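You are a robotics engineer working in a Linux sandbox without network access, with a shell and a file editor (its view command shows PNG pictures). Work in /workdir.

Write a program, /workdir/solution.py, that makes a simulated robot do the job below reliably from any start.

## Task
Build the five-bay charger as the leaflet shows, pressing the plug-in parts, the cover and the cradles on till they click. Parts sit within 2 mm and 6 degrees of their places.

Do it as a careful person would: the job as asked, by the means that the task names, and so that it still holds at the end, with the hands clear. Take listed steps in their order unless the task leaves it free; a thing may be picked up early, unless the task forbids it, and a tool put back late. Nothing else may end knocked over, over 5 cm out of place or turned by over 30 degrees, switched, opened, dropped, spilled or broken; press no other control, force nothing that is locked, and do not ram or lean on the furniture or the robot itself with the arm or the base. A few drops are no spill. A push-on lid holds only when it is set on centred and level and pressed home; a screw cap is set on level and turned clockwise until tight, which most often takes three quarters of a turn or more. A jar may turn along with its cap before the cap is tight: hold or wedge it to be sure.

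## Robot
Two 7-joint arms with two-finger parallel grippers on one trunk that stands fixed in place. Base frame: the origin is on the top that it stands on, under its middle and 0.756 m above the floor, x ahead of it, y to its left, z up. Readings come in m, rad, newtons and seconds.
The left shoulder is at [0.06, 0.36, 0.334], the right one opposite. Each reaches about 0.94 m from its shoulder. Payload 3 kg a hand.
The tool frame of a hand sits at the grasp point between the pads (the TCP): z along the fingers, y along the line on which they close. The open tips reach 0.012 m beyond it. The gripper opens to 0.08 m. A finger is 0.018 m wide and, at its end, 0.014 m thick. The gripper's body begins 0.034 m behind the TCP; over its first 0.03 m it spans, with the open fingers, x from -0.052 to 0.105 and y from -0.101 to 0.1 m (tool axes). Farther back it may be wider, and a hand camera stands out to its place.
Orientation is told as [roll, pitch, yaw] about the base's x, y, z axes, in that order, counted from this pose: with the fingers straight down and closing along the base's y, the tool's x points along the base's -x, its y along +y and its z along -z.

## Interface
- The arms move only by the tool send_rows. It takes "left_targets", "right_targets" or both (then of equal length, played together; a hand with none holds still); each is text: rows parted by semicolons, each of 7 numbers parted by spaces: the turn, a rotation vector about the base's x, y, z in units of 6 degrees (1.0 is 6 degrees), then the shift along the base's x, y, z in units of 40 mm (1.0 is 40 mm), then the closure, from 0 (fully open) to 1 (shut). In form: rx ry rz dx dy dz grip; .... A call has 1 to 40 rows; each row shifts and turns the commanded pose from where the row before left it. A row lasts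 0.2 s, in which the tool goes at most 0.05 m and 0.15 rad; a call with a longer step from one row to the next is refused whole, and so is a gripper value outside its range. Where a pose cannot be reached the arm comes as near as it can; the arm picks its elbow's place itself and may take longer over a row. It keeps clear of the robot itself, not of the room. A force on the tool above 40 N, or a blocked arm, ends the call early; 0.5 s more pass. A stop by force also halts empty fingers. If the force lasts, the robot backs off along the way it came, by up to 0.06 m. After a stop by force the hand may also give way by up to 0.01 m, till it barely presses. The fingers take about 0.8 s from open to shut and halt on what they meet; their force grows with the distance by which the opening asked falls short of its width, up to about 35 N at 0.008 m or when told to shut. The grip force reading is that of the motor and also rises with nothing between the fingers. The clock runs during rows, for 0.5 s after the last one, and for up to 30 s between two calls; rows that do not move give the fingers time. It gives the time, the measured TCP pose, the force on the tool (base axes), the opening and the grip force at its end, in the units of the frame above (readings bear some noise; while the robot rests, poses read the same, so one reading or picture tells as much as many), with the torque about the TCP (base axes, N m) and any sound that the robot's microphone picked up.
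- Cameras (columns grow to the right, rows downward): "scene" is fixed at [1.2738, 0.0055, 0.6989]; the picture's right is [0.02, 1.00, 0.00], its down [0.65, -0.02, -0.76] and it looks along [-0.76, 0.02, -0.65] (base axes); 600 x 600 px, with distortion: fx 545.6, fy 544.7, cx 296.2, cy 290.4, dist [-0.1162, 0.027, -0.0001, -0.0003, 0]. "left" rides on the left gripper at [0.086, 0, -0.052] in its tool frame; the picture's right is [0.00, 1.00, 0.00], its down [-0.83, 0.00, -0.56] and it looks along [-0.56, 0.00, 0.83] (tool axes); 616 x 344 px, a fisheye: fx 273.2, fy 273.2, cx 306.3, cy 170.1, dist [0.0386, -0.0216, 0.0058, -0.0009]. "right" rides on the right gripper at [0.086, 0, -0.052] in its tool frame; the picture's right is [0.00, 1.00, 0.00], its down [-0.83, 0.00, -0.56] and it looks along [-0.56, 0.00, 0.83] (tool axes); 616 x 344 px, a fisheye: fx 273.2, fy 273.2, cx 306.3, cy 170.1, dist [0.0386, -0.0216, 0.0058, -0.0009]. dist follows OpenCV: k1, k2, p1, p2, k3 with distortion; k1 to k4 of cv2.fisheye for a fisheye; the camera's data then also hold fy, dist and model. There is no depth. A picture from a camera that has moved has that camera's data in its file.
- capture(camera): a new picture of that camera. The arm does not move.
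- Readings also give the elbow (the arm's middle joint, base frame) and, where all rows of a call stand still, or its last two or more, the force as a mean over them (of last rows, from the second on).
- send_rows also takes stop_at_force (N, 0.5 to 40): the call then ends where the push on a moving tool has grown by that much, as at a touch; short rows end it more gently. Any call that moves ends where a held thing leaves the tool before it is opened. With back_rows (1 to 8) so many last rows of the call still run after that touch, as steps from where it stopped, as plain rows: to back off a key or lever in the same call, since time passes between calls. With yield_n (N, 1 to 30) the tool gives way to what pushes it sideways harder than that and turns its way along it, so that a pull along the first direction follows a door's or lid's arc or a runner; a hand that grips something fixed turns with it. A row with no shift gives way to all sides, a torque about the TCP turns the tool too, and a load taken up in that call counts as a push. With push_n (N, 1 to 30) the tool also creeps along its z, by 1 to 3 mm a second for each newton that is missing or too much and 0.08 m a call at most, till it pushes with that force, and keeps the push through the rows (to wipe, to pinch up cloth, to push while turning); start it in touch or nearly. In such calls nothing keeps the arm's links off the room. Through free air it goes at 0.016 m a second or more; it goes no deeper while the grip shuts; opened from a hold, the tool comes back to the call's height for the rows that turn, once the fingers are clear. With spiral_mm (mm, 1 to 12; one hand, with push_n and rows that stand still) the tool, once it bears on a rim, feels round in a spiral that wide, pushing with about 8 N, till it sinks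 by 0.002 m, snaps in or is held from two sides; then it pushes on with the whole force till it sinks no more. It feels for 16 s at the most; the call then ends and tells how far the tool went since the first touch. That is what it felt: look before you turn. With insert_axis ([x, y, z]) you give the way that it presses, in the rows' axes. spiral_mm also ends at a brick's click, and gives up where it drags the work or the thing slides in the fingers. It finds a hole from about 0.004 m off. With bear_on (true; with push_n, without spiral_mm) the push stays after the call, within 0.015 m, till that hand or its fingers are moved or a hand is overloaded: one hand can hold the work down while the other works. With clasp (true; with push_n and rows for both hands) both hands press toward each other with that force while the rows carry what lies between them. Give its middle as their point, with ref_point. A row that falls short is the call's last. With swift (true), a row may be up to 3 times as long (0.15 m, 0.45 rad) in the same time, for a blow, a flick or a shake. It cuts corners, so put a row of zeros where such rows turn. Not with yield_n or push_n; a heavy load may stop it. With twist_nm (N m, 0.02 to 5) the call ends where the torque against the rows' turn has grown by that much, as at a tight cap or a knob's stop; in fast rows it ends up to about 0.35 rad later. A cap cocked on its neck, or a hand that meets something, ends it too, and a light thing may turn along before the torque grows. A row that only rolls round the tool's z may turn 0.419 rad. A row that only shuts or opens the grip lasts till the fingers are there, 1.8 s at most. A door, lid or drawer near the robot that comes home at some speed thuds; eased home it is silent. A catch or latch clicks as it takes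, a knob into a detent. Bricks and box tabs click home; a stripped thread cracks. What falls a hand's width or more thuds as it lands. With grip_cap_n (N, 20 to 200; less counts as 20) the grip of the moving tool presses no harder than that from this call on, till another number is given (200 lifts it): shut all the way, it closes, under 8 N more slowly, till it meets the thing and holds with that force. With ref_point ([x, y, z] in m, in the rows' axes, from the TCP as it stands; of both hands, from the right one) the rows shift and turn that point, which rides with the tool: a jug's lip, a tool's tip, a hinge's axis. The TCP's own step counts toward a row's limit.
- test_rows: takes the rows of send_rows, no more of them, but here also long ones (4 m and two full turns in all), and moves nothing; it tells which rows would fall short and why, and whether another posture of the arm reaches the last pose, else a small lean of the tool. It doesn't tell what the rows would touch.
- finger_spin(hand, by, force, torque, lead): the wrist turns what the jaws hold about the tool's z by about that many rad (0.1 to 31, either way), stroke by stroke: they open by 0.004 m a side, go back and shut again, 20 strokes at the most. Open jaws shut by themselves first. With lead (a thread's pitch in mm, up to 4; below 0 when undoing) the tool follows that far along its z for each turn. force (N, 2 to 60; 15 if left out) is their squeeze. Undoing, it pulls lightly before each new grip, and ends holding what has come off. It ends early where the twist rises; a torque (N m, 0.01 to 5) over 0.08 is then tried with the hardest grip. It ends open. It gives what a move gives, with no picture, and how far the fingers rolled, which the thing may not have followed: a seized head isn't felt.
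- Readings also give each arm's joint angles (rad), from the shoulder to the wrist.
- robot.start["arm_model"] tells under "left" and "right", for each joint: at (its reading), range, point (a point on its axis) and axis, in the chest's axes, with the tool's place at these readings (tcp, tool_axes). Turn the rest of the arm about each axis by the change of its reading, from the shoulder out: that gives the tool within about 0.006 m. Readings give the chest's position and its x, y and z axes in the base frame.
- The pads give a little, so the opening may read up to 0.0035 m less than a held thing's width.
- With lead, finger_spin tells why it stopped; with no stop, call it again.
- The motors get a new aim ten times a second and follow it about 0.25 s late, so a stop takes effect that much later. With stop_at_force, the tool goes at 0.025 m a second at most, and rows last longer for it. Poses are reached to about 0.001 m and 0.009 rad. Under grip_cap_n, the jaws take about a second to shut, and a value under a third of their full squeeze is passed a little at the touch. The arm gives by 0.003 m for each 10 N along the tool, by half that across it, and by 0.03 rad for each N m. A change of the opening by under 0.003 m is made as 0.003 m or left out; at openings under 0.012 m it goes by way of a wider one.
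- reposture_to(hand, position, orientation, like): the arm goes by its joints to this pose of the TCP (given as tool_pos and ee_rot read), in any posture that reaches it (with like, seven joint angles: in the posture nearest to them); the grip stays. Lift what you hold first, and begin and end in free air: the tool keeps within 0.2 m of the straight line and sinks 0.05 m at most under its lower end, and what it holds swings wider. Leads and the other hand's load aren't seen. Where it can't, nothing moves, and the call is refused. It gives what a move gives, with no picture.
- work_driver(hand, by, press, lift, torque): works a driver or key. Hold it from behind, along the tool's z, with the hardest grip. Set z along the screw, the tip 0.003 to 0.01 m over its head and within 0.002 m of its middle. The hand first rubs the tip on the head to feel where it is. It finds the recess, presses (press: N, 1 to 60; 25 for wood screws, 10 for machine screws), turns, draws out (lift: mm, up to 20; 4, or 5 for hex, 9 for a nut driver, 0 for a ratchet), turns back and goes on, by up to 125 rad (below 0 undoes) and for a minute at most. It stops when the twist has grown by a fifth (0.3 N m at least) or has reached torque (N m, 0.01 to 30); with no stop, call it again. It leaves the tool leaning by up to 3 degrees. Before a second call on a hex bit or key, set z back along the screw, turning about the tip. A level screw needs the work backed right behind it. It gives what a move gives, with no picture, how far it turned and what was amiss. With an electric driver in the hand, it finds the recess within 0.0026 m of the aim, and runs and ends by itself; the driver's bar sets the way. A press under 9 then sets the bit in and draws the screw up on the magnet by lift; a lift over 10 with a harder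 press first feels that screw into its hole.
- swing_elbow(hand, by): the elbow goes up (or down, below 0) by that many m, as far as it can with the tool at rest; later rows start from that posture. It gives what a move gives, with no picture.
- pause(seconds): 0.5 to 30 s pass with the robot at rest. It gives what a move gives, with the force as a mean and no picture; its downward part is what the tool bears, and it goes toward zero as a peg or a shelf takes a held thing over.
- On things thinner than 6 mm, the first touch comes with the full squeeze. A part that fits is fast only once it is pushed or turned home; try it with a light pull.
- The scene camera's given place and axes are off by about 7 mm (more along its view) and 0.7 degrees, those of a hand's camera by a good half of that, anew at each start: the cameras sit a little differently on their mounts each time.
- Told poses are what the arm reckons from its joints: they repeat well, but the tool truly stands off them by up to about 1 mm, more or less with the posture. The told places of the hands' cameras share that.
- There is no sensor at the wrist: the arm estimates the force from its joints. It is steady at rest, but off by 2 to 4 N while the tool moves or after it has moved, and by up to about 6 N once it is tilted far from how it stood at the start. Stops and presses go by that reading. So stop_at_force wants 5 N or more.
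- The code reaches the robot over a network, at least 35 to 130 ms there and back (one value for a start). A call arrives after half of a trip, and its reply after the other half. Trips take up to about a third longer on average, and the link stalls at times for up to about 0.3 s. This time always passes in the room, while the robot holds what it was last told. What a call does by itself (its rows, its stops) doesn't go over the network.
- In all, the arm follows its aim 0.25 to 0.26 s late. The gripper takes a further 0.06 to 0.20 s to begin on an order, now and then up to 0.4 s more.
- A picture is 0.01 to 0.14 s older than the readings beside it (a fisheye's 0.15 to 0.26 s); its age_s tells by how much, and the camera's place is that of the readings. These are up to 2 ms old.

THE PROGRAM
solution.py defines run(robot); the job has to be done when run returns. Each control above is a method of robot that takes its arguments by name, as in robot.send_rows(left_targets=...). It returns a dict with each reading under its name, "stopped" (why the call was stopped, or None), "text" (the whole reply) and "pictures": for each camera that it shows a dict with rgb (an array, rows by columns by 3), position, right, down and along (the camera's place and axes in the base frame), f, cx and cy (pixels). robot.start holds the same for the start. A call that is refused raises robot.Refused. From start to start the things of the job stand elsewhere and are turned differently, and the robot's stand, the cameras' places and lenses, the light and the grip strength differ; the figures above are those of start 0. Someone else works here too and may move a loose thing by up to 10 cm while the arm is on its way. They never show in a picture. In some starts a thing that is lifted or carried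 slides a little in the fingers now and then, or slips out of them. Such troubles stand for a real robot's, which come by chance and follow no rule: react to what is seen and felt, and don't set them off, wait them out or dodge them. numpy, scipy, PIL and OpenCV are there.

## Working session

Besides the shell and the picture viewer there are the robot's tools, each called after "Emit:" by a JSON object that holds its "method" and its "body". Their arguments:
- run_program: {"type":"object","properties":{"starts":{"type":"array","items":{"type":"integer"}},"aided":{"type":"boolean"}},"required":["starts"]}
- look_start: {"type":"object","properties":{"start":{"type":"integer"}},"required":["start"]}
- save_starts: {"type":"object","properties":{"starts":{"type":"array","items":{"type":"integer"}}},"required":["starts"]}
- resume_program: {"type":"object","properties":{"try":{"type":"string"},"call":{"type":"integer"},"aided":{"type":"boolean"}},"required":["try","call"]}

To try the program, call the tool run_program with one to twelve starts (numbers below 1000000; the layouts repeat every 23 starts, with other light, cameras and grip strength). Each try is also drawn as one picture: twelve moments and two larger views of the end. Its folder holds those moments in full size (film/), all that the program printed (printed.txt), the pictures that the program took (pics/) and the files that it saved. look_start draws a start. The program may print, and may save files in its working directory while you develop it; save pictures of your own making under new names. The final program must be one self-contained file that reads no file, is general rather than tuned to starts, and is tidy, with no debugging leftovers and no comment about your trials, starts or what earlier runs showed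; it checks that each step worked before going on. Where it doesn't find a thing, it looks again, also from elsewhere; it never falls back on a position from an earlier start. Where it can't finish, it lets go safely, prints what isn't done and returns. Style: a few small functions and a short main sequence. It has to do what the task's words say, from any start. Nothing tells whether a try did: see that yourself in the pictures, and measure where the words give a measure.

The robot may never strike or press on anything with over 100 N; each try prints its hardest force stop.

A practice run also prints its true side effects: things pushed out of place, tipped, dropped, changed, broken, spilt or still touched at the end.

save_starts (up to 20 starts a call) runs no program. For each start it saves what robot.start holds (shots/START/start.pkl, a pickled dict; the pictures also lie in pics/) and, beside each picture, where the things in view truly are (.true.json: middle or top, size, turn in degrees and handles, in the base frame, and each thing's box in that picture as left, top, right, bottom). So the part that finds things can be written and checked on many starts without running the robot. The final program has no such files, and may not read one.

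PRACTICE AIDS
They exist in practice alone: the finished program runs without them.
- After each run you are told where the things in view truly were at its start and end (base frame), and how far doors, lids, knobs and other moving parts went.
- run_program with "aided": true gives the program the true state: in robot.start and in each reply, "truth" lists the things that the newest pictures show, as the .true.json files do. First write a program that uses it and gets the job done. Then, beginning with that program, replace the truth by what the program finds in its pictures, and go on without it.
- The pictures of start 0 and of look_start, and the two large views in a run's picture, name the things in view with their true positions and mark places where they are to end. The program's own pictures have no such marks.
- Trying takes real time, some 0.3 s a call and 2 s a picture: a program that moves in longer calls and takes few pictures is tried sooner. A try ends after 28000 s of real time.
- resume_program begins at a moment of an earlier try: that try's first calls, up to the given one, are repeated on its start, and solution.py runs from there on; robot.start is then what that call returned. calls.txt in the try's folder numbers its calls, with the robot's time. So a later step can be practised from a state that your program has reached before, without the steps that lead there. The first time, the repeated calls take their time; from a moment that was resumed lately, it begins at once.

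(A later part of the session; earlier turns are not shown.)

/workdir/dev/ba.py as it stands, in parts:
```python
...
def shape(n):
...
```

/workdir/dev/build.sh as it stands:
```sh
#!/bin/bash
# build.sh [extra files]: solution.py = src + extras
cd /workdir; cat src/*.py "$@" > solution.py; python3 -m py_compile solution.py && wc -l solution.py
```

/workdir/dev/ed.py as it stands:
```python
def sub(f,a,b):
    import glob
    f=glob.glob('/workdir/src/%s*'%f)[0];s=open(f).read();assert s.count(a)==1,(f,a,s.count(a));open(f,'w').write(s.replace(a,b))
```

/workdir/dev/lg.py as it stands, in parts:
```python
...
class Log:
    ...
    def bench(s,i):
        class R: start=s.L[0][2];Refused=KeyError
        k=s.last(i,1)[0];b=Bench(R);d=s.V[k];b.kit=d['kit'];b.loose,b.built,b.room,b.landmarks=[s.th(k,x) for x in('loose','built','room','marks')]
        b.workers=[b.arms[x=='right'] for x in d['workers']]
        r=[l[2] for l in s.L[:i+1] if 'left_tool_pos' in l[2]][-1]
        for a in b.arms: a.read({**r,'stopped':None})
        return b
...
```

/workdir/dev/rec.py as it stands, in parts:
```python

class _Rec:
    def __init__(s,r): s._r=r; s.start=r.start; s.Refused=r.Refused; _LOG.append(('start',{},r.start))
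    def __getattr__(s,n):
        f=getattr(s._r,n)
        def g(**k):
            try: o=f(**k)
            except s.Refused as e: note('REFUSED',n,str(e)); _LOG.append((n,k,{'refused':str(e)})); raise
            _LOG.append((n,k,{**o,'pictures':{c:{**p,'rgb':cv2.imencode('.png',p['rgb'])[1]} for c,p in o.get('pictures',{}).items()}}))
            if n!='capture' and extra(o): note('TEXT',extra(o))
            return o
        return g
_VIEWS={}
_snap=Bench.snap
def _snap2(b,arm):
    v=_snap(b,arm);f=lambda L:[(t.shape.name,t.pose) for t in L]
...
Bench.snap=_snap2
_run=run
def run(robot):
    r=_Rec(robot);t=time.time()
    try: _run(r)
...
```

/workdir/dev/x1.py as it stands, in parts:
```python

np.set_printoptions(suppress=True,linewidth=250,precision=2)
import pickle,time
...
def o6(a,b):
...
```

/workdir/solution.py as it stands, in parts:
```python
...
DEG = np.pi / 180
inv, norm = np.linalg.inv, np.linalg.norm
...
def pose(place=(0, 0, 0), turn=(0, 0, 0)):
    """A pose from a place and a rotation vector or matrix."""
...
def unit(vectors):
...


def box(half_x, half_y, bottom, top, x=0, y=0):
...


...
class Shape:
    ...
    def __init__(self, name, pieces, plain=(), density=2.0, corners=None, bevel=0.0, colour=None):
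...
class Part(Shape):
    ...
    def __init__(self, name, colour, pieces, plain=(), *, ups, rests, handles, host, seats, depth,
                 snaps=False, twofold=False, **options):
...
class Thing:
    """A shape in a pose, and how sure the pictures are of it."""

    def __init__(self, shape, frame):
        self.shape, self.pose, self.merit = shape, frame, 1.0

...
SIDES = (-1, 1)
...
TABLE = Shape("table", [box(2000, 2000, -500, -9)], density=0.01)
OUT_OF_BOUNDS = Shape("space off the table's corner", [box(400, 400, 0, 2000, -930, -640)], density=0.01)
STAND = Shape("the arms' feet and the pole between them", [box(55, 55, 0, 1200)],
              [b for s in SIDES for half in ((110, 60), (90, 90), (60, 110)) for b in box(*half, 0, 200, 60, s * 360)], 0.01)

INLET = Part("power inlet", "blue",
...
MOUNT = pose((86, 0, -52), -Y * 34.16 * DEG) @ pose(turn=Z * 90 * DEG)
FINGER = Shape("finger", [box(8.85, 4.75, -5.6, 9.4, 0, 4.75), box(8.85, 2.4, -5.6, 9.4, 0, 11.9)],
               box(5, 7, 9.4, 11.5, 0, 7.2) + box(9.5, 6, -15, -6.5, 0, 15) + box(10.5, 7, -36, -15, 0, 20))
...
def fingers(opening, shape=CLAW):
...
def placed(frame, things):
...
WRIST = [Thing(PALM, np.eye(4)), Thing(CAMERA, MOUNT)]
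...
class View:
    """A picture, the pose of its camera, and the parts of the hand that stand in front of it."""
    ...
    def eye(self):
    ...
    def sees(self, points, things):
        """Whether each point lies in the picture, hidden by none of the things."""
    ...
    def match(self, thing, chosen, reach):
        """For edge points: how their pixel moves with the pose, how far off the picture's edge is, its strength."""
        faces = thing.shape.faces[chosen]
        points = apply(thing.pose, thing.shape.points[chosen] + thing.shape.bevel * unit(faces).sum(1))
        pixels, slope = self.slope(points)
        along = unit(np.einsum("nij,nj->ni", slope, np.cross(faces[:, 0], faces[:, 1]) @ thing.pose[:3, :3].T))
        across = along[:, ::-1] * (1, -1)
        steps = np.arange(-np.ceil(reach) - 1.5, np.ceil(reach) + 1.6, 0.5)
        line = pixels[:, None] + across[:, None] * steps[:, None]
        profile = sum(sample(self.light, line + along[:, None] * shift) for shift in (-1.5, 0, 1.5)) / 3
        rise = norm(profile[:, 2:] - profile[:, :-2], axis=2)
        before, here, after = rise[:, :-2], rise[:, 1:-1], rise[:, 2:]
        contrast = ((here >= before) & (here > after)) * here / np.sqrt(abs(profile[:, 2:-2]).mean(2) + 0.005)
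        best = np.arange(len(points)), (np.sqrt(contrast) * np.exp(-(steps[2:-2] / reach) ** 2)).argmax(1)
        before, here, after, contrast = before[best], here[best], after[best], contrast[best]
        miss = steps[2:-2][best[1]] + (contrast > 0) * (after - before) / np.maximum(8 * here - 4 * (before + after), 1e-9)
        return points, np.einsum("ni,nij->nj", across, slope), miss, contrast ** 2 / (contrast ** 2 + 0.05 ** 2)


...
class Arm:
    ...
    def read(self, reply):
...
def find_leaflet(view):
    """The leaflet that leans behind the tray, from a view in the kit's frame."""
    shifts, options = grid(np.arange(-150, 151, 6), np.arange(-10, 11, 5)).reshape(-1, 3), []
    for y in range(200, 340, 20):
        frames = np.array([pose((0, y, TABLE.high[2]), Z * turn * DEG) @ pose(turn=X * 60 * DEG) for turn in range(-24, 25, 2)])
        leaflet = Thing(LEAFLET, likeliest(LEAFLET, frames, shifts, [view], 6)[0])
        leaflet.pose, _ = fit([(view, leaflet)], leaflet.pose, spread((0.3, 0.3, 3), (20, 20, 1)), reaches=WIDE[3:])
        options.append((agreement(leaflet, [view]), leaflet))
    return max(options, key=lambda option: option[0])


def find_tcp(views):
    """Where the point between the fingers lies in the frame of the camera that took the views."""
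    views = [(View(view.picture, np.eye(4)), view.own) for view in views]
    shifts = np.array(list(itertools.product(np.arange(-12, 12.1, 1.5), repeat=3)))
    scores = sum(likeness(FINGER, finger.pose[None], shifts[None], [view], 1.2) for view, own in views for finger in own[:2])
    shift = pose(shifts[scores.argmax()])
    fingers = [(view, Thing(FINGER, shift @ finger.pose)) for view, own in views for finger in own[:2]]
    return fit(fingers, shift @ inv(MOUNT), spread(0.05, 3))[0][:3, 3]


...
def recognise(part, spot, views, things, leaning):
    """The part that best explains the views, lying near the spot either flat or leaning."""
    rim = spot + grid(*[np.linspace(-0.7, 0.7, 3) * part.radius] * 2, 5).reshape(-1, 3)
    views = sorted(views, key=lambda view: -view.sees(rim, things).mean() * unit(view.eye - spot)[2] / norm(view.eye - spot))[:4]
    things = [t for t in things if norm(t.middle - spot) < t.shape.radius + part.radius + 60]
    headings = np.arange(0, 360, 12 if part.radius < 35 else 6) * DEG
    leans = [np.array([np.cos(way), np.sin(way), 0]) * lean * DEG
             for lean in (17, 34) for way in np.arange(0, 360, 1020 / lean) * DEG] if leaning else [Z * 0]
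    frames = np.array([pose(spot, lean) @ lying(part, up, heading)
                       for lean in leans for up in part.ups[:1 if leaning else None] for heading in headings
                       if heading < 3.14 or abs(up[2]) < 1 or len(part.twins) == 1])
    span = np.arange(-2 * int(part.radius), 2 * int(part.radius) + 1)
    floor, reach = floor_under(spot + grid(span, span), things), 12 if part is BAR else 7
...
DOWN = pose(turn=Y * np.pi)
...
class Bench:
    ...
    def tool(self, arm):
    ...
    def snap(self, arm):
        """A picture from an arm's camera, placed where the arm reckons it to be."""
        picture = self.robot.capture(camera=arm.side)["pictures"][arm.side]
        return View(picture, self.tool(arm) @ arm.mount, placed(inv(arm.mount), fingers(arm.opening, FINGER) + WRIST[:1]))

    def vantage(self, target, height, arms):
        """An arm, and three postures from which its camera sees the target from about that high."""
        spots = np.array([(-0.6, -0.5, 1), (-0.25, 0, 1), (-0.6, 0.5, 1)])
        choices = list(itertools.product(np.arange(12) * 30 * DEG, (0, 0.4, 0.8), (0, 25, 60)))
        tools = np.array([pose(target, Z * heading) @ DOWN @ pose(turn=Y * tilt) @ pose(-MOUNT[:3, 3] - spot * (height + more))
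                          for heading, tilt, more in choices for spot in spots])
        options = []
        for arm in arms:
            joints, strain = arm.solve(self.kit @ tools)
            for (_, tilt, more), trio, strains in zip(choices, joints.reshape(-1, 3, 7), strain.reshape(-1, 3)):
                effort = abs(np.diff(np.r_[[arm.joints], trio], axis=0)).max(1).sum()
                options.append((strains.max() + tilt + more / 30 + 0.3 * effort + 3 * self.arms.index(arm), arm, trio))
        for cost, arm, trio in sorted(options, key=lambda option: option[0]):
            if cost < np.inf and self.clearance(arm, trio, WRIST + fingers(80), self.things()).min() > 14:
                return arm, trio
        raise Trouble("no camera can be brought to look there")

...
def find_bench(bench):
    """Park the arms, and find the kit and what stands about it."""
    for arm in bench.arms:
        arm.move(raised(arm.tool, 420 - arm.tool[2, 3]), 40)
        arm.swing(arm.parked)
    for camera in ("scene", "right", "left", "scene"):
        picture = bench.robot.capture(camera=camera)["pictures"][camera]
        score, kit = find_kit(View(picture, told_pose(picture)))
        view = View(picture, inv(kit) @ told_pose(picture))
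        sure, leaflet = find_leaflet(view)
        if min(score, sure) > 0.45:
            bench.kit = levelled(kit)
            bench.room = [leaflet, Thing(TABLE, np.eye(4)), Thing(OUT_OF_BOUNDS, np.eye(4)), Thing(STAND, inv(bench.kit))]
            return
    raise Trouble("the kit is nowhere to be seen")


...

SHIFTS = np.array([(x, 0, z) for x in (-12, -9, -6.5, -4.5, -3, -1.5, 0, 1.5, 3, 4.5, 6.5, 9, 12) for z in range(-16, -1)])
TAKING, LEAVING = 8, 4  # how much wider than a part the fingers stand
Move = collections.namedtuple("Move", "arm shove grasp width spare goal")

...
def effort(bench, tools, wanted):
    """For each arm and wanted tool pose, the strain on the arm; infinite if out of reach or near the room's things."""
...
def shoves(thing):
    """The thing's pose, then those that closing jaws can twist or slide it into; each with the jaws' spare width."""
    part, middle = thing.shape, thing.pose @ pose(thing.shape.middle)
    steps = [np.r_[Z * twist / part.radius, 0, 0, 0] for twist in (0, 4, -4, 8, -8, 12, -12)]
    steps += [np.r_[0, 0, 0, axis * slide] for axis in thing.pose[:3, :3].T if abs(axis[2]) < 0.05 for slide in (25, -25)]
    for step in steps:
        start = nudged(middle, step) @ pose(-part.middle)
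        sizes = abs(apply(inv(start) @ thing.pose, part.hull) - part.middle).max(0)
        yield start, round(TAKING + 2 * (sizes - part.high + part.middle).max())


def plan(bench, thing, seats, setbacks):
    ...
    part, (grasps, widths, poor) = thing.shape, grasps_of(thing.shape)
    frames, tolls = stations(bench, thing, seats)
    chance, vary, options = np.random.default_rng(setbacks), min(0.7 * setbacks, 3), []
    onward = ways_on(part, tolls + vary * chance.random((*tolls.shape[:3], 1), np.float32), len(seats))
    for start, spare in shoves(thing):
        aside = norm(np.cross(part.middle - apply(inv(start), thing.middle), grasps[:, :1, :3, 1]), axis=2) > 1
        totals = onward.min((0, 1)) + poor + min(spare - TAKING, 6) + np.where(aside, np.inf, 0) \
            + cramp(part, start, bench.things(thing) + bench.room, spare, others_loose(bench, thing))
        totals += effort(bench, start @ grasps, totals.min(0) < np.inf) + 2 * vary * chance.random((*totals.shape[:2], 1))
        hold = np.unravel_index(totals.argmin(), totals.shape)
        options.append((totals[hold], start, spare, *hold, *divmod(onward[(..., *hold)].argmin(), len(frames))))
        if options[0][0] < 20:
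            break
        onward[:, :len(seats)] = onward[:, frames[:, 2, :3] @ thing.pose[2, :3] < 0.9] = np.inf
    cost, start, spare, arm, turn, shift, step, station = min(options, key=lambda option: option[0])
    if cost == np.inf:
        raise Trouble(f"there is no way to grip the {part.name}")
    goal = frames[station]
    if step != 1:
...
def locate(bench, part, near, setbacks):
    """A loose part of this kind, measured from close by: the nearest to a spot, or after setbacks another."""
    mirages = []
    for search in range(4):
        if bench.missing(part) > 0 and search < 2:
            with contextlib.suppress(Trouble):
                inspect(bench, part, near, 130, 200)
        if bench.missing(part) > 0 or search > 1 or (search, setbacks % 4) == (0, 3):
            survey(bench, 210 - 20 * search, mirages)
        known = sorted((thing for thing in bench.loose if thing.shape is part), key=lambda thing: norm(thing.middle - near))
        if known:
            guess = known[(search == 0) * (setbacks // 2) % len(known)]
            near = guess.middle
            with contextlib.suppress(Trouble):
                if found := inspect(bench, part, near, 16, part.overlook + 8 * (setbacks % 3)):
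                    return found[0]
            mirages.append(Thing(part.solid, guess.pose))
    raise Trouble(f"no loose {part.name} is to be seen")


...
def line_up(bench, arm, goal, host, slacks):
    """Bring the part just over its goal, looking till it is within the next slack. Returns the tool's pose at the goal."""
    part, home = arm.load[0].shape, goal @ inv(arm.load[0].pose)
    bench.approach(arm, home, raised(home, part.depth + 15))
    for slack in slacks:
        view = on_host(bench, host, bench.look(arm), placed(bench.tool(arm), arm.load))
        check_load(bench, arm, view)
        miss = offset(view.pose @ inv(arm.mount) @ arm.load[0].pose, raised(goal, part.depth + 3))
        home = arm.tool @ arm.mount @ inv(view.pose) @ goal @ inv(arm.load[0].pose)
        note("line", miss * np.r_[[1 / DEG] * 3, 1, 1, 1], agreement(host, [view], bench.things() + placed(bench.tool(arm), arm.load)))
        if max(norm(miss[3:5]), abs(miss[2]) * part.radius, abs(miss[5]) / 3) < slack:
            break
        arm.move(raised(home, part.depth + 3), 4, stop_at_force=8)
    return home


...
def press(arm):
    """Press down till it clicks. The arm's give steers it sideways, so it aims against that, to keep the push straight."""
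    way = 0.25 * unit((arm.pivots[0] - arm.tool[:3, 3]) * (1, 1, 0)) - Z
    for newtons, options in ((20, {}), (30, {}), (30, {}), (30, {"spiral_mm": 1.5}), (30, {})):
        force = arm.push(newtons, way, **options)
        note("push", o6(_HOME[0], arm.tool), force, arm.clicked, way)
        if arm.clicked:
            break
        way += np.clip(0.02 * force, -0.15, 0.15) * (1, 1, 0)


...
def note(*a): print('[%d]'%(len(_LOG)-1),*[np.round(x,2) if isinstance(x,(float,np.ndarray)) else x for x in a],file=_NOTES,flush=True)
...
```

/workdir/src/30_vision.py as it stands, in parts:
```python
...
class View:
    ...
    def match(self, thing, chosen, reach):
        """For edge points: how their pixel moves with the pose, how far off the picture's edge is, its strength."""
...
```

```bash
cd /workdir && cat > /tmp/e.py <<'E'
exec(open('dev/ed.py').read())
sub('20','''              [b for s in SIDES for half in ((110, 60), (90, 90), (60, 110)) for b in box(*half, 0, 200, 60, s * 360)], 0.01)''',
'''              [b for s in SIDES for half in ((110, 60), (90, 90), (60, 110)) for b in box(*half, 0, 200, 60, s * 360)],
              density=0.01)''')
sub('30','''        miss = steps[2:-2][best[1]] + (contrast > 0) * (after - before) / np.maximum(8 * here - 4 * (before + after), 1e-9)
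''','''        between = (after - before) / np.maximum(8 * here - 4 * (before + after), 1e-9)
        miss = steps[2:-2][best[1]] + (contrast > 0) * between
''')
sub('50','''        frames = np.array([pose((0, y, TABLE.high[2]), Z * turn * DEG) @ pose(turn=X * 60 * DEG) for turn in range(-24, 25, 2)])
''','''        frames = np.array([pose((0, y, TABLE.high[2]), Z * turn * DEG) @ pose(turn=X * 60 * DEG)
                           for turn in range(-24, 25, 2)])
''')
sub('50','''[view], 1.2) for view, own in views for finger in own[:2])''','''[view], 1.2)
                 for view, own in views for finger in own[:2])''')
sub('55','''    views = sorted(views, key=lambda view: -view.sees(rim, things).mean() * unit(view.eye - spot)[2] / norm(view.eye - spot))[:4]
''','''    worth = {view: view.sees(rim, things).mean() * unit(view.eye - spot)[2] / norm(view.eye - spot) for view in views}
    views = sorted(views, key=worth.get, reverse=True)[:4]
''')
sub('60','''        return View(picture, self.tool(arm) @ arm.mount, placed(inv(arm.mount), fingers(arm.opening, FINGER) + WRIST[:1]))
''','''        hand = placed(inv(arm.mount), fingers(arm.opening, FINGER) + WRIST[:1])
        return View(picture, self.tool(arm) @ arm.mount, hand)
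''')
sub('60','''        tools = np.array([pose(target, Z * heading) @ DOWN @ pose(turn=Y * tilt) @ pose(-MOUNT[:3, 3] - spot * (height + more))
''','''        tools = np.array([pose(target, Z * heading) @ DOWN @ pose(turn=Y * tilt)
                          @ pose(-MOUNT[:3, 3] - spot * (height + more))
''')
sub('60','''            bench.room = [leaflet, Thing(TABLE, np.eye(4)), Thing(OUT_OF_BOUNDS, np.eye(4)), Thing(STAND, inv(bench.kit))]
''','''            bench.room = [leaflet, Thing(TABLE), Thing(OUT_OF_BOUNDS), Thing(STAND, inv(bench.kit))]
''')
sub('20','''    def __init__(self, shape, frame):
''','''    def __init__(self, shape, frame=np.eye(4)):
''')
sub('70','''SHIFTS = np.array([(x, 0, z) for x in (-12, -9, -6.5, -4.5, -3, -1.5, 0, 1.5, 3, 4.5, 6.5, 9, 12) for z in range(-16, -1)])
''','''SHIFTS = np.array([(x, 0, z) for x in (-12, -9, -6.5, -4.5, -3, -1.5, 0, 1.5, 3, 4.5, 6.5, 9, 12)
                   for z in range(-16, -1)])  # of the tool from the middle of a handle
''')
sub('70','''    steps += [np.r_[0, 0, 0, axis * slide] for axis in thing.pose[:3, :3].T if abs(axis[2]) < 0.05 for slide in (25, -25)]
''','''    steps += [np.r_[0, 0, 0, axis * by] for axis in thing.pose[:3, :3].T if abs(axis[2]) < 0.05 for by in (25, -25)]
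''')
sub('70','''        totals += effort(bench, start @ grasps, totals.min(0) < np.inf) + 2 * vary * chance.random((*totals.shape[:2], 1))
''','''        totals += effort(bench, start @ grasps, totals.min(0) < np.inf)
        totals += 2 * vary * chance.random((*totals.shape[:2], 1))
''')
sub('80','''        known = sorted((thing for thing in bench.loose if thing.shape is part), key=lambda thing: norm(thing.middle - near))
''','''        known = sorted((t for t in bench.loose if t.shape is part), key=lambda t: norm(t.middle - near))
''')
sub('80','''"""Bring the part just over its goal, looking till it is within the next slack. Returns the tool's pose at the goal."""''',
'''"""Bring the part just over its goal, looking till it is within the next slack. Returns the tool's goal."""''')
sub('80','''"""Press down till it clicks. The arm's give steers it sideways, so it aims against that, to keep the push straight."""''',
'''"""Press down till it clicks, aiming against the arm's sideways give so as to keep the push straight."""''')
E
python3 /tmp/e.py; sed -i -E 's/Thing\((shape|TRAY|TABLE|PALM), np\.eye\(4\)\)/Thing(\1)/g' src/*.py; grep -n "np.eye(4)" src/*.py | cut -c1-170; grep -n "\.pose\[[^]]*\] *[-+*]\?=[^=]" src/*.py;  cat src/*.py | grep -v '^\s*note(' | awk 'length>120{print length": "$0}'
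cat > dev/final.sh <<'E'
#!/bin/bash
cd /workdir; cat src/*.py | grep -v '^\s*note(' > solution.py; python3 -m py_compile solution.py && wc -l solution.py
E
bash dev/final.sh; python3 -m pyflakes solution.py; python3 -m pycodestyle --max-line-length=120 solution.py | head; grep -n -B3 -A2 "^# -----" solution.py | head -70; grep -n -B3 "^def tint" solution.py; cat dev/res.py
```

```text
src/10_geometry.py:27:    out = np.eye(4)
src/20_models.py:54:    def __init__(self, shape, frame=np.eye(4)):
src/40_arm.py:36:        moves = np.tile(np.eye(4), (len(joints), 7, 1, 1))
src/50_finding.py:45:    views = [(View(view.picture, np.eye(4)), view.own) for view in views]
src/50_finding.py:76:            seen, weight = fit([(view, Thing(shape)) for shape in LANDMARKS], np.eye(4),
src/60_bench.py:14:        self.kit, self.landmarks = np.eye(4), [Thing(shape) for shape in LANDMARKS]
src/70_planning.py:23:            clear = room_for(fingers(widths[-1] + 6), grasps[-1], [Thing(part, np.eye(4))], 2) > 1.4
1438 solution.py
20-inv, norm = np.linalg.inv, np.linalg.norm
21-
22-
23:# ---------------------------------------------------------------- geometry
24-
25-def pose(place=(0, 0, 0), turn=(0, 0, 0)):
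--
119-    return np.concatenate(points)
120-
121-
122:# ---------------------------------------------------------------- the kit
123-
124-SIGHTS = unit(skin_of(np.array(box(3, 3, -3, 3)), 1.2))
--
285-        np.minimum.at(found, frame[a], (gap[..., 0] - abs(axes @ spans[a]) @ np.ones(3)).max(1))
286-    return found
287-
288:# ---------------------------------------------------------------- fitting shapes to pictures
289-
290-NEAR = (6, 4, 3, 2, 2, 1.5, 1.5)
--
470-    return found
471-
472-
473:# ---------------------------------------------------------------- an arm
474-
475-# Balls round the right arm stretched straight up, from its shoulder: link, x, y, z, radius.
--
608-            self.rows(np.zeros(6), 1)
609-
610-
611:# ---------------------------------------------------------------- finding things
612-
613-def grid(xs, ys, z=0):
--
842-    return found[:count]
843-
844-
845:# ---------------------------------------------------------------- moving and looking about the bench
846-
847-DOWN = pose(turn=Y * np.pi)
--
1033-    return found
1034-
1035-
1036:# ---------------------------------------------------------------- planning grasps
1037-
1038-SHIFTS = np.array([(x, 0, z) for x in (-12, -9, -6.5, -4.5, -3, -1.5, 0, 1.5, 3, 4.5, 6.5, 9, 12)
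--
1178-    return Move(bench.workers[arm], inv(thing.pose) @ start, grasps[turn, shift], widths[turn], spare, goal)
1179-
1180-
1181:# ---------------------------------------------------------------- handling a part
1182-
1183-def hover(tool, height):
689-    return mount, kit, misfit(np.zeros(10)).std()
690-
691-
692:def tint(colours, name):
# res.py run call script : solution.py = src + state of that moment + script (defines test(bench))
exec(open('/workdir/dev/lg.py').read())
import base64,os
G=Log(sys.argv[1]);i=int(sys.argv[2]);j=min(k for k in G.V if k>i);d=dict(G.V[j]);d['mounts']={v['side']:v['mount'] for k,v in G.V.items() if k<=j or k>100}
open('/tmp/state.py','w').write('''
import base64
_S=pickle.loads(base64.b64decode(%r))
_SH={x.name:x for x in (*LANDMARKS,INLET,BAR,BOARD,MODULE,BLOCK,COVER,CRADLE,LEAFLET,TABLE,OUT_OF_BOUNDS,STAND)};_SH["pole between the arms"]=STAND
def tru(bench,*names):
    T=_LOG[-1][2].get('truth',[]);return [(t['name'].split()[-1],apply(inv(_S['kit']),np.array(t['centre'])*1000).round(1),t['tilt']) for t in T if t['name'].split()[-1] in names]
def run(robot):
    b=Bench(robot);b.kit=_S['kit'];b.loose,b.built,b.room,b.landmarks=[[Thing(_SH[n],f) for n,f in _S[x]] for x in('loose','built','room','marks')]
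    b.workers=[b.arms[x=='right'] for x in _S['workers']]
    for a in b.workers: a.mount=_S['mounts'][a.side]
    test(b)
'''%base64.b64encode(pickle.dumps(d)))
os.system('bash /workdir/dev/build.sh dev/x1.py /tmp/state.py %s dev/rec.py'%sys.argv[3])
python3.13: No module named pyflakes
python3.13: No module named pycodestyle
```

```bash
cd /workdir && sed -i 's/\[Thing(part, np.eye(4))\]/[Thing(part)]/' src/70_planning.py && sed -i '1i\\' src/30_vision.py && head -4 src/30_vision.py && bash dev/build.sh dev/x1.py dev/rec.py
df -h /workdir | tail -1; du -sh runs; (while sleep 20; do free -m | awk 'NR==2{print $3}'; done > /tmp/mem.txt &)
```

```text
# ---------------------------------------------------------------- fitting shapes to pictures

1496 solution.py
/dev/vda        252G  7.1G   75G   9% /
5.4G	runs
```

Emit:
{"method": "run_program", "body": {"starts": [75,81,78,86,70,69,71,73,74], "aided": true}}

```text
start 75: the program ran to its end; ended at 1620 s after 1041 calls; force stops 0; side effects: none; picture: runs/028_start75/film.png
truly, at the start (base frame, m): power inlet middle [0.273, 0.092, 0.015], turned -10.0 degrees; ballast bar middle [0.345, 0.134, 0.013], turned -93.0 degrees; ballast bar middle [0.602, 0.381, 0.013], turned 85.0 degrees; charger circuit board middle [0.536, 0.197, 0.02], turned 41.0 degrees; contact block middle [0.784, 0.147, 0.005], turned 9.0 degrees; contact block middle [0.812, 0.25, 0.014], turned 14.0 degrees; contact block middle [0.832, 0.387, 0.014], turned 31.0 degrees; contact block middle [0.789, 0.309, 0.014], turned 21.0 degrees; contact block middle [0.789, 0.201, 0.014], turned 24.0 degrees; controller module middle [0.825, 0.423, 0.006], turned -56.0 degrees; charger cover middle [0.481, 0.261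, 0.021], turned 41.0 degrees; charger cradle middle [0.568, 0.005, 0.022], turned -83.0 degrees; charger cradle middle [0.325, 0.033, 0.022], turned -26.0 degrees; charger cradle middle [0.415, -0.142, 0.019], turned -11.0 degrees; charger cradle middle [0.24, 0.019, 0.022], turned 63.0 degrees; charger cradle middle [0.403, 0.073, 0.022], turned -35.0 degrees
truly, at the end (base frame, m): power inlet middle [0.689, 0.205, 0.02], turned 41.0 degrees; contact block middle [0.629, 0.161, 0.036], turned -139.0 degrees; contact block middle [0.524, 0.071, 0.036], turned 41.0 degrees; contact block middle [0.559, 0.101, 0.036], turned 41.0 degrees; contact block middle [0.594, 0.131, 0.036], turned -139.0 degrees; charger cover middle [0.598, 0.126, 0.033], turned 41.0 degrees; charger cradle middle [0.667, 0.186, 0.053], turned 41.0 degrees; charger cradle middle [0.598, 0.126, 0.053], turned 41.0 degrees; charger cradle middle [0.632, 0.156, 0.053], turned 41.0 degrees; charger cradle middle [0.563, 0.096, 0.053], turned 41.0 degrees; charger cradle middle [0.528, 0.066, 0.053], turned 41.0 degrees
Setback: the contact block slipped out of the fingers.
Setback: the cover does not go into its seat.
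The charger is built.

start 81: the program ran to its end; ended at 1333 s after 832 calls; force stops 0; side effects: none; picture: runs/028_start81/film.png
truly, at the start (base frame, m): power inlet middle [0.415, -0.13, 0.014], turned -39.0 degrees; ballast bar middle [0.358, 0.082, 0.011], turned 141.0 degrees; ballast bar middle [0.671, 0.402, 0.011], turned 104.0 degrees; charger circuit board middle [0.568, 0.186, 0.019], turned 45.0 degrees; contact block middle [0.737, 0.22, 0.012], turned 132.0 degrees; contact block middle [0.807, 0.252, 0.012], turned 179.0 degrees; contact block middle [0.68, 0.262, 0.012], turned -79.0 degrees; contact block middle [0.832, 0.174, 0.003], turned -85.0 degrees; contact block middle [0.735, 0.338, 0.012], turned -95.0 degrees; controller module middle [0.905, 0.304, 0.013], turned 135.0 degrees; charger cover middle [0.51, 0.246, 0.02], turned 45.0 degrees; charger cradle middle [0.576, -0.061, 0.017], turned -56.0 degrees; charger cradle middle [0.445, 0.014, 0.021], turned -134.0 degrees; charger cradle middle [0.31, 0.039, 0.021], turned -39.0 degrees; charger cradle middle [0.367, -0.059, 0.021], turned -114.0 degrees; charger cradle middle [0.46, -0.166, 0.019], turned -107.0 degrees
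truly, at the end (base frame, m): power inlet middle [0.72, 0.203, 0.019], turned 45.0 degrees; contact block middle [0.629, 0.123, 0.035], turned 44.0 degrees; contact block middle [0.563, 0.059, 0.035], turned -136.0 degrees; contact block middle [0.596, 0.091, 0.035], turned 45.0 degrees; charger cover middle [0.633, 0.119, 0.032], turned 45.0 degrees; charger cradle middle [0.568, 0.055, 0.052], turned 45.0 degrees; charger cradle middle [0.699, 0.184, 0.052], turned 44.0 degrees; charger cradle middle [0.666, 0.151, 0.052], turned 45.0 degrees; charger cradle middle [0.633, 0.119, 0.052], turned 45.0 degrees; charger cradle middle [0.601, 0.087, 0.052], turned 45.0 degrees
The charger is built.

start 78: the program ran to its end; ended at 1292 s after 809 calls; force stops 0; side effects: none; picture: runs/028_start78/film.png
truly, at the start (base frame, m): power inlet middle [0.45, 0.118, 0.008], turned 46.0 degrees; ballast bar middle [0.391, 0.119, 0.006], turned 31.0 degrees; ballast bar middle [0.744, 0.393, 0.006], turned -105.0 degrees; charger circuit board middle [0.572, 0.206, 0.013], turned 36.0 degrees; contact block middle [0.776, 0.286, 0.007], turned -59.0 degrees; contact block middle [0.862, 0.199, -0.002], turned -78.0 degrees; contact block middle [0.883, 0.352, 0.007], turned 14.0 degrees; contact block middle [0.803, 0.136, -0.002], turned -151.0 degrees; contact block middle [0.886, 0.214, -0.001], turned 175.0 degrees; controller module middle [0.731, 0.126, 0.008], turned -11.0 degrees; charger cover middle [0.522, 0.273, 0.014], turned 36.0 degrees; charger cradle middle [0.56, -0.027, 0.011], turned 32.0 degrees; charger cradle middle [0.331, 0.049, 0.015], turned -162.0 degrees; charger cradle middle [0.402, -0.147, 0.011], turned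 56.0 degrees; charger cradle middle [0.271, 0.1, 0.015], turned 29.0 degrees; charger cradle middle [0.355, -0.026, 0.015], turned -151.0 degrees
truly, at the end (base frame, m): power inlet middle [0.724, 0.203, 0.013], turned 36.0 degrees; contact block middle [0.659, 0.163, 0.029], turned 36.0 degrees; contact block middle [0.549, 0.081, 0.029], turned -143.0 degrees; contact block middle [0.586, 0.108, 0.029], turned 37.0 degrees; contact block middle [0.696, 0.19, 0.029], turned 37.0 degrees; contact block middle [0.623, 0.135, 0.029], turned -144.0 degrees; charger cover middle [0.626, 0.131, 0.026], turned 37.0 degrees; charger cradle middle [0.663, 0.158, 0.046], turned 37.0 degrees; charger cradle middle [0.7, 0.185, 0.046], turned 37.0 degrees; charger cradle middle [0.589, 0.103, 0.046], turned 37.0 degrees; charger cradle middle [0.553, 0.076, 0.046], turned 37.0 degrees; charger cradle middle [0.626, 0.131, 0.046], turned 36.0 degrees
The charger is built.

start 86: the program ran to its end; ended at 1515 s after 963 calls; force stops 0; side effects: none; picture: runs/028_start86/film.png
truly, at the start (base frame, m): power inlet middle [0.309, -0.255, 0.007], turned 29.0 degrees; ballast bar middle [0.306, -0.012, 0.005], turned -146.0 degrees; ballast bar middle [0.687, 0.12, 0.005], turned -86.0 degrees; charger circuit board middle [0.492, -0.037, 0.012], turned 14.0 degrees; contact block middle [0.669, -0.152, 0.006], turned -139.0 degrees; contact block middle [0.731, 0.032, 0.006], turned 55.0 degrees; contact block middle [0.863, 0.041, -0.003], turned -13.0 degrees; contact block middle [0.68, -0.014, 0.006], turned -166.0 degrees; contact block middle [0.649, -0.046, 0.006], turned -30.0 degrees; controller module middle [0.807, 0.097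, 0.007], turned 130.0 degrees; charger cover middle [0.471, 0.045, 0.013], turned 14.0 degrees; charger cradle middle [0.345, -0.193, 0.014], turned 14.0 degrees; charger cradle middle [0.276, -0.182, 0.014], turned -111.0 degrees; charger cradle middle [0.213, -0.226, 0.014], turned 14.0 degrees; charger cradle middle [0.607, -0.19, 0.012], turned 142.0 degrees; charger cradle middle [0.171, -0.076, 0.014], turned -114.0 degrees
truly, at the end (base frame, m): power inlet middle [0.631, -0.098, 0.012], turned 13.0 degrees; contact block middle [0.423, -0.144, 0.028], turned -166.0 degrees; contact block middle [0.467, -0.133, 0.028], turned -166.0 degrees; contact block middle [0.512, -0.121, 0.028], turned 14.0 degrees; charger cover middle [0.514, -0.128, 0.025], turned 14.0 degrees; charger cradle middle [0.558, -0.116, 0.045], turned 14.0 degrees; charger cradle middle [0.469, -0.139, 0.045], turned 14.0 degrees; charger cradle middle [0.514, -0.128, 0.045], turned 14.0 degrees; charger cradle middle [0.603, -0.105, 0.045], turned 14.0 degrees; charger cradle middle [0.424, -0.15, 0.045], turned 14.0 degrees
The charger is built.

start 70: the program ran to its end; ended at 1325 s after 871 calls; force stops 0; side effects: none; picture: runs/028_start70/film.png
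truly, at the start (base frame, m): power inlet middle [0.489, 0.076, 0.013], turned 60.0 degrees; ballast bar middle [0.366, 0.093, 0.011], turned 146.0 degrees; ballast bar middle [0.715, 0.38, 0.011], turned 107.0 degrees; charger circuit board middle [0.587, 0.172, 0.018], turned 33.0 degrees; contact block middle [0.838, 0.12, 0.003], turned 80.0 degrees; contact block middle [0.867, 0.163, 0.012], turned 57.0 degrees; contact block middle [0.822, 0.384, 0.012], turned -46.0 degrees; contact block middle [0.711, 0.266, 0.012], turned 85.0 degrees; contact block middle [0.844, 0.253, 0.012], turned -112.0 degrees; controller module middle [0.865, 0.338, 0.013], turned 51.0 degrees; charger cover middle [0.532, 0.235, 0.019], turned 33.0 degrees; charger cradle middle [0.556, -0.043, 0.02], turned -68.0 degrees; charger cradle middle [0.443, -0.061, 0.02], turned 33.0 degrees; charger cradle middle [0.384, -0.172, 0.015], turned 100.0 degrees; charger cradle middle [0.457, 0.041, 0.02], turned 33.0 degrees; charger cradle middle [0.278, 0.036, 0.02], turned 1.0 degrees
truly, at the end (base frame, m): power inlet middle [0.738, 0.16, 0.018], turned 34.0 degrees; contact block middle [0.711, 0.149, 0.034], turned 33.0 degrees; contact block middle [0.673, 0.124, 0.034], turned 33.0 degrees; contact block middle [0.596, 0.074, 0.034], turned -147.0 degrees; contact block middle [0.557, 0.048, 0.034], turned -145.0 degrees; contact block middle [0.634, 0.099, 0.034], turned -146.0 degrees; charger cover middle [0.637, 0.094, 0.031], turned 33.0 degrees; charger cradle middle [0.714, 0.144, 0.051], turned 33.0 degrees; charger cradle middle [0.561, 0.043, 0.051], turned 34.0 degrees; charger cradle middle [0.599, 0.068, 0.051], turned 33.0 degrees; charger cradle middle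 [0.637, 0.094, 0.051], turned 33.0 degrees; charger cradle middle [0.676, 0.119, 0.051], turned 33.0 degrees
The charger is built.

start 69: the program ran to its end; ended at 1239 s after 819 calls; force stops 0; side effects: none; picture: runs/028_start69/film.png
truly, at the start (base frame, m): power inlet middle [0.228, -0.022, 0.007], turned 155.0 degrees; ballast bar middle [0.312, 0.048, 0.005], turned -1.0 degrees; ballast bar middle [0.676, 0.345, 0.005], turned -75.0 degrees; charger circuit board middle [0.537, 0.138, 0.012], turned 37.0 degrees; contact block middle [0.832, 0.179, 0.006], turned -141.0 degrees; contact block middle [0.869, 0.152, -0.003], turned -91.0 degrees; contact block middle [0.712, 0.047, -0.003], turned 149.0 degrees; contact block middle [0.708, 0.167, 0.006], turned 66.0 degrees; contact block middle [0.817, 0.095, -0.003], turned 101.0 degrees; controller module middle [0.749, 0.071, -0.002], turned 38.0 degrees; charger cover middle [0.487, 0.206, 0.014], turned 37.0 degrees; charger cradle middle [0.473, -0.043, 0.015], turned 26.0 degrees; charger cradle middle [0.407, -0.103, 0.015], turned 37.0 degrees; charger cradle middle [0.391, -0.194, 0.01], turned -53.0 degrees; charger cradle middle [0.314, -0.089, 0.015], turned 24.0 degrees; charger cradle middle [0.381, -0.01, 0.015], turned 66.0 degrees
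truly, at the end (base frame, m): contact block middle [0.589, 0.068, 0.029], turned 36.0 degrees; contact block middle [0.552, 0.041, 0.029], turned 36.0 degrees; contact block middle [0.515, 0.013, 0.029], turned -143.0 degrees; charger cover middle [0.592, 0.063, 0.026], turned 37.0 degrees; charger cradle middle [0.666, 0.118, 0.046], turned 36.0 degrees; charger cradle middle [0.592, 0.063, 0.046], turned 37.0 degrees; charger cradle middle [0.555, 0.036, 0.046], turned 37.0 degrees; charger cradle middle [0.629, 0.091, 0.046], turned 37.0 degrees; charger cradle middle [0.519, 0.008, 0.046], turned 37.0 degrees
Setback: the power inlet slipped out of the fingers.
The charger is built.

start 71: the program ran to its end; ended at 1406 s after 912 calls; force stops 0; side effects: none; picture: runs/028_start71/film.png
truly, at the start (base frame, m): power inlet middle [0.319, -0.054, 0.013], turned -104.0 degrees; ballast bar middle [0.304, 0.062, 0.011], turned 149.0 degrees; ballast bar middle [0.614, 0.405, 0.011], turned 112.0 degrees; charger circuit board middle [0.511, 0.169, 0.018], turned 51.0 degrees; contact block middle [0.818, 0.252, 0.003], turned 78.0 degrees; contact block middle [0.734, 0.218, 0.012], turned -156.0 degrees; contact block middle [0.754, 0.373, 0.013], turned -98.0 degrees; contact block middle [0.796, 0.158, 0.003], turned -106.0 degrees; contact block middle [0.77, 0.255, 0.012], turned 41.0 degrees; controller module middle [0.734, 0.421, 0.013], turned -72.0 degrees; charger cover middle [0.421, 0.207, 0.019], turned -125.0 degrees; charger cradle middle [0.546, -0.036, 0.02], turned -38.0 degrees; charger cradle middle [0.446, -0.097, 0.02], turned 51.0 degrees; charger cradle middle [0.46, -0.181, 0.017], turned 69.0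 degrees; charger cradle middle [0.269, 0.003, 0.02], turned -42.0 degrees; charger cradle middle [0.401, -0.018, 0.02], turned -138.0 degrees
truly, at the end (base frame, m): power inlet middle [0.659, 0.205, 0.018], turned 52.0 degrees; contact block middle [0.579, 0.114, 0.034], turned 51.0 degrees; contact block middle [0.521, 0.042, 0.034], turned -129.0 degrees; contact block middle [0.55, 0.078, 0.034], turned 51.0 degrees; contact block middle [0.607, 0.15, 0.034], turned -129.0 degrees; contact block middle [0.636, 0.186, 0.034], turned -128.0 degrees; charger cover middle [0.583, 0.11, 0.031], turned 51.0 degrees; charger cradle middle [0.641, 0.182, 0.051], turned 51.0 degrees; charger cradle middle [0.583, 0.11, 0.051], turned 51.0 degrees; charger cradle middle [0.612, 0.146, 0.051], turned 51.0 degrees; charger cradle middle [0.554, 0.075, 0.051], turned 51.0 degrees; charger cradle middle [0.525, 0.039, 0.051], turned 51.0 degrees
Setback: the contact block slipped out of the fingers.
Setback: the contact block slipped out of the fingers.
Setback: the contact block slipped out of the fingers.
Setback: the cradle slipped out of the fingers.
The charger is built.

start 73: the program ran to its end; ended at 1150 s after 757 calls; force stops 0; side effects: none; picture: runs/028_start73/film.png
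truly, at the start (base frame, m): power inlet middle [0.305, 0.038, 0.011], turned -147.0 degrees; ballast bar middle [0.355, 0.086, 0.009], turned -161.0 degrees; ballast bar middle [0.682, 0.407, 0.009], turned -73.0 degrees; charger circuit board middle [0.56, 0.217, 0.016], turned 52.0 degrees; contact block middle [0.844, 0.238, 0.001], turned -14.0 degrees; contact block middle [0.821, 0.267, 0.006], turned -150.0 degrees; contact block middle [0.776, 0.508, 0.002], turned -51.0 degrees; contact block middle [0.661, 0.362, 0.01], turned 35.0 degrees; contact block middle [0.721, 0.35, 0.01], turned 48.0 degrees; controller module middle [0.841, 0.362, 0.011], turned 175.0 degrees; charger cover middle [0.494, 0.268, 0.018], turned 52.0 degrees; charger cradle middle [0.671, 0.102, 0.018], turned 133.0 degrees; charger cradle middle [0.554, -0.028, 0.018], turned 132.0 degrees; charger cradle middle [0.413, -0.062, 0.018], turned -108.0 degrees; charger cradle middle [0.479, 0.072, 0.018], turned 124.0 degrees; charger cradle middle [0.469, -0.136, 0.018], turned -50.0 degrees
truly, at the end (base frame, m): power inlet middle [0.709, 0.253, 0.016], turned 52.0 degrees; contact block middle [0.63, 0.162, 0.032], turned 53.0 degrees; contact block middle [0.602, 0.126, 0.032], turned 52.0 degrees; contact block middle [0.573, 0.09, 0.032], turned -128.0 degrees; charger cover middle [0.634, 0.159, 0.03], turned 52.0 degrees; charger cradle middle [0.691, 0.231, 0.05], turned 52.0 degrees; charger cradle middle [0.634, 0.159, 0.05], turned 52.0 degrees; charger cradle middle [0.663, 0.195, 0.05], turned 53.0 degrees; charger cradle middle [0.578, 0.086, 0.05], turned 52.0 degrees; charger cradle middle [0.606, 0.123, 0.05], turned 52.0 degrees
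The charger is built.

start 74: the program ran to its end; ended at 1464 s after 937 calls; force stops 0; side effects: none; picture: runs/028_start74/film.png
truly, at the start (base frame, m): power inlet middle [0.336, -0.004, 0.007], turned -88.0 degrees; ballast bar middle [0.3, 0.102, 0.004], turned -23.0 degrees; ballast bar middle [0.678, 0.367, 0.004], turned -139.0 degrees; charger circuit board middle [0.55, 0.161, 0.012], turned 38.0 degrees; contact block middle [0.809, 0.244, 0.005], turned 70.0 degrees; contact block middle [0.839, 0.21, 0.005], turned 106.0 degrees; contact block middle [0.608, 0.153, 0.005], turned -141.0 degrees; contact block middle [0.773, 0.139, 0.005], turned -18.0 degrees; contact block middle [0.762, 0.309, 0.005], turned -131.0 degrees; controller module middle [0.89, 0.349, -0.003], turned 29.0 degrees; charger cover middle [0.498, 0.227, 0.013], turned 38.0 degrees; charger cradle middle [0.568, -0.033, 0.014], turned -11.0 degrees; charger cradle middle [0.372, -0.124, 0.014], turned 111.0 degrees; charger cradle middle [0.411, -0.178, 0.009], turned -52.0 degrees; charger cradle middle [0.412, 0.004, 0.014], turned 38.0 degrees; charger cradle middle [0.24, -0.022, 0.012], turned 161.0 degrees
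truly, at the end (base frame, m): power inlet middle [0.702, 0.161, 0.012], turned 38.0 degrees; contact block middle [0.676, 0.148, 0.028], turned 38.0 degrees; contact block middle [0.603, 0.091, 0.028], turned 38.0 degrees; contact block middle [0.639, 0.119, 0.028], turned -142.0 degrees; charger cover middle [0.607, 0.087, 0.025], turned 38.0 degrees; charger cradle middle [0.534, 0.03, 0.045], turned 38.0 degrees; charger cradle middle [0.57, 0.059, 0.045], turned 38.0 degrees; charger cradle middle [0.679, 0.144, 0.045], turned 38.0 degrees; charger cradle middle [0.607, 0.087, 0.045], turned 38.0 degrees; charger cradle middle [0.643, 0.115, 0.045], turned 38.0 degrees
Setback: the cradle does not go into its seat.
The charger is built.
```

```bash
cd /workdir; sort -n /tmp/mem.txt | tail -1; ps -eo pid,ppid,pgid,user,args | grep -i "sleep 20" | grep -v grep; grep "TROUBLE\|leant\|REFUSED\|board end" runs/028*/notes.txt | cut -c1-200; grep -h SEATED runs/028*/notes.txt | python3 -c "
import sys,re,numpy as np,collections
D=collections.defaultdict(list)
for l in sys.stdin:
    m=re.match(r'\[\d+\] SEATED (.*?) \[(.*)\] (.*)',l);D[m[1]].append([*map(float,m[2].split()),float(m[3])])
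for k,v in D.items(): v=np.array(v);print(k,len(v),abs(v[:,:6]).max(0),v[:,6].min())
"; grep -h "time" runs/028*/notes.txt | grep -v TEXT
```

```text
3268
 9533  8840  8826 agent    sleep 20
runs/028_start69/notes.txt:[85] TROUBLE the power inlet slipped out of the fingers
runs/028_start69/notes.txt:[612] board end 92.57 -0.31
runs/028_start70/notes.txt:[665] board end 91.96 -0.0
runs/028_start71/notes.txt:[512] TROUBLE the contact block slipped out of the fingers
runs/028_start71/notes.txt:[555] TROUBLE the contact block slipped out of the fingers
runs/028_start71/notes.txt:[578] TROUBLE the contact block slipped out of the fingers
runs/028_start71/notes.txt:[660] board end 91.74 -0.83
runs/028_start71/notes.txt:[751] TROUBLE the cradle slipped out of the fingers
runs/028_start73/notes.txt:[524] board end -92.51 0.45
runs/028_start74/notes.txt:[634] board end 91.4 -0.42
runs/028_start74/notes.txt:[773] TROUBLE the cradle does not go into its seat
runs/028_start75/notes.txt:[471] TROUBLE the contact block slipped out of the fingers
runs/028_start75/notes.txt:[769] board end -91.39 0.43
runs/028_start75/notes.txt:[800] TROUBLE the cover does not go into its seat
runs/028_start78/notes.txt:[602] board end -92.47 0.47
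runs/028_start81/notes.txt:[574] board end -92.63 0.47
runs/028_start86/notes.txt:[204] REFUSED reposture_to it found no way there; nothing moved
runs/028_start86/notes.txt:[690] board end 92.04 -0.49
runs/028_start86/notes.txt:[827] REFUSED reposture_to it found no way there; nothing moved
power inlet 9 [0.36 2.03 0.43 0.45 0.55 1.01] 0.55
ballast bar 18 [0.24 0.21 0.38 0.49 0.43 0.52] 0.71
circuit board 18 [0.96 0.19 0.24 0.63 0.56 0.32] 0.62
controller module 9 [3.23 2.05 0.79 0.35 0.29 0.77] 0.51
contact block 45 [0.94 1.23 1.1  0.2  0.24 0.56] 0.58
cover 10 [3.14 0.41 0.19 1.25 1.05 1.35] 0.55
cradle 45 [1.13 1.42 0.65 1.37 0.5  1.47] 0.64
[819] time 1812.62 344.06
[871] time 1953.29 369.28
[912] time 1836.43 318.11
[757] time 1682.41 285.87
[937] time 1973.53 366.97
[1041] time 2141.07 372.56
[809] time 1776.75 326.65
[832] time 1770.61 315.1
[963] time 1941.69 314.66
```

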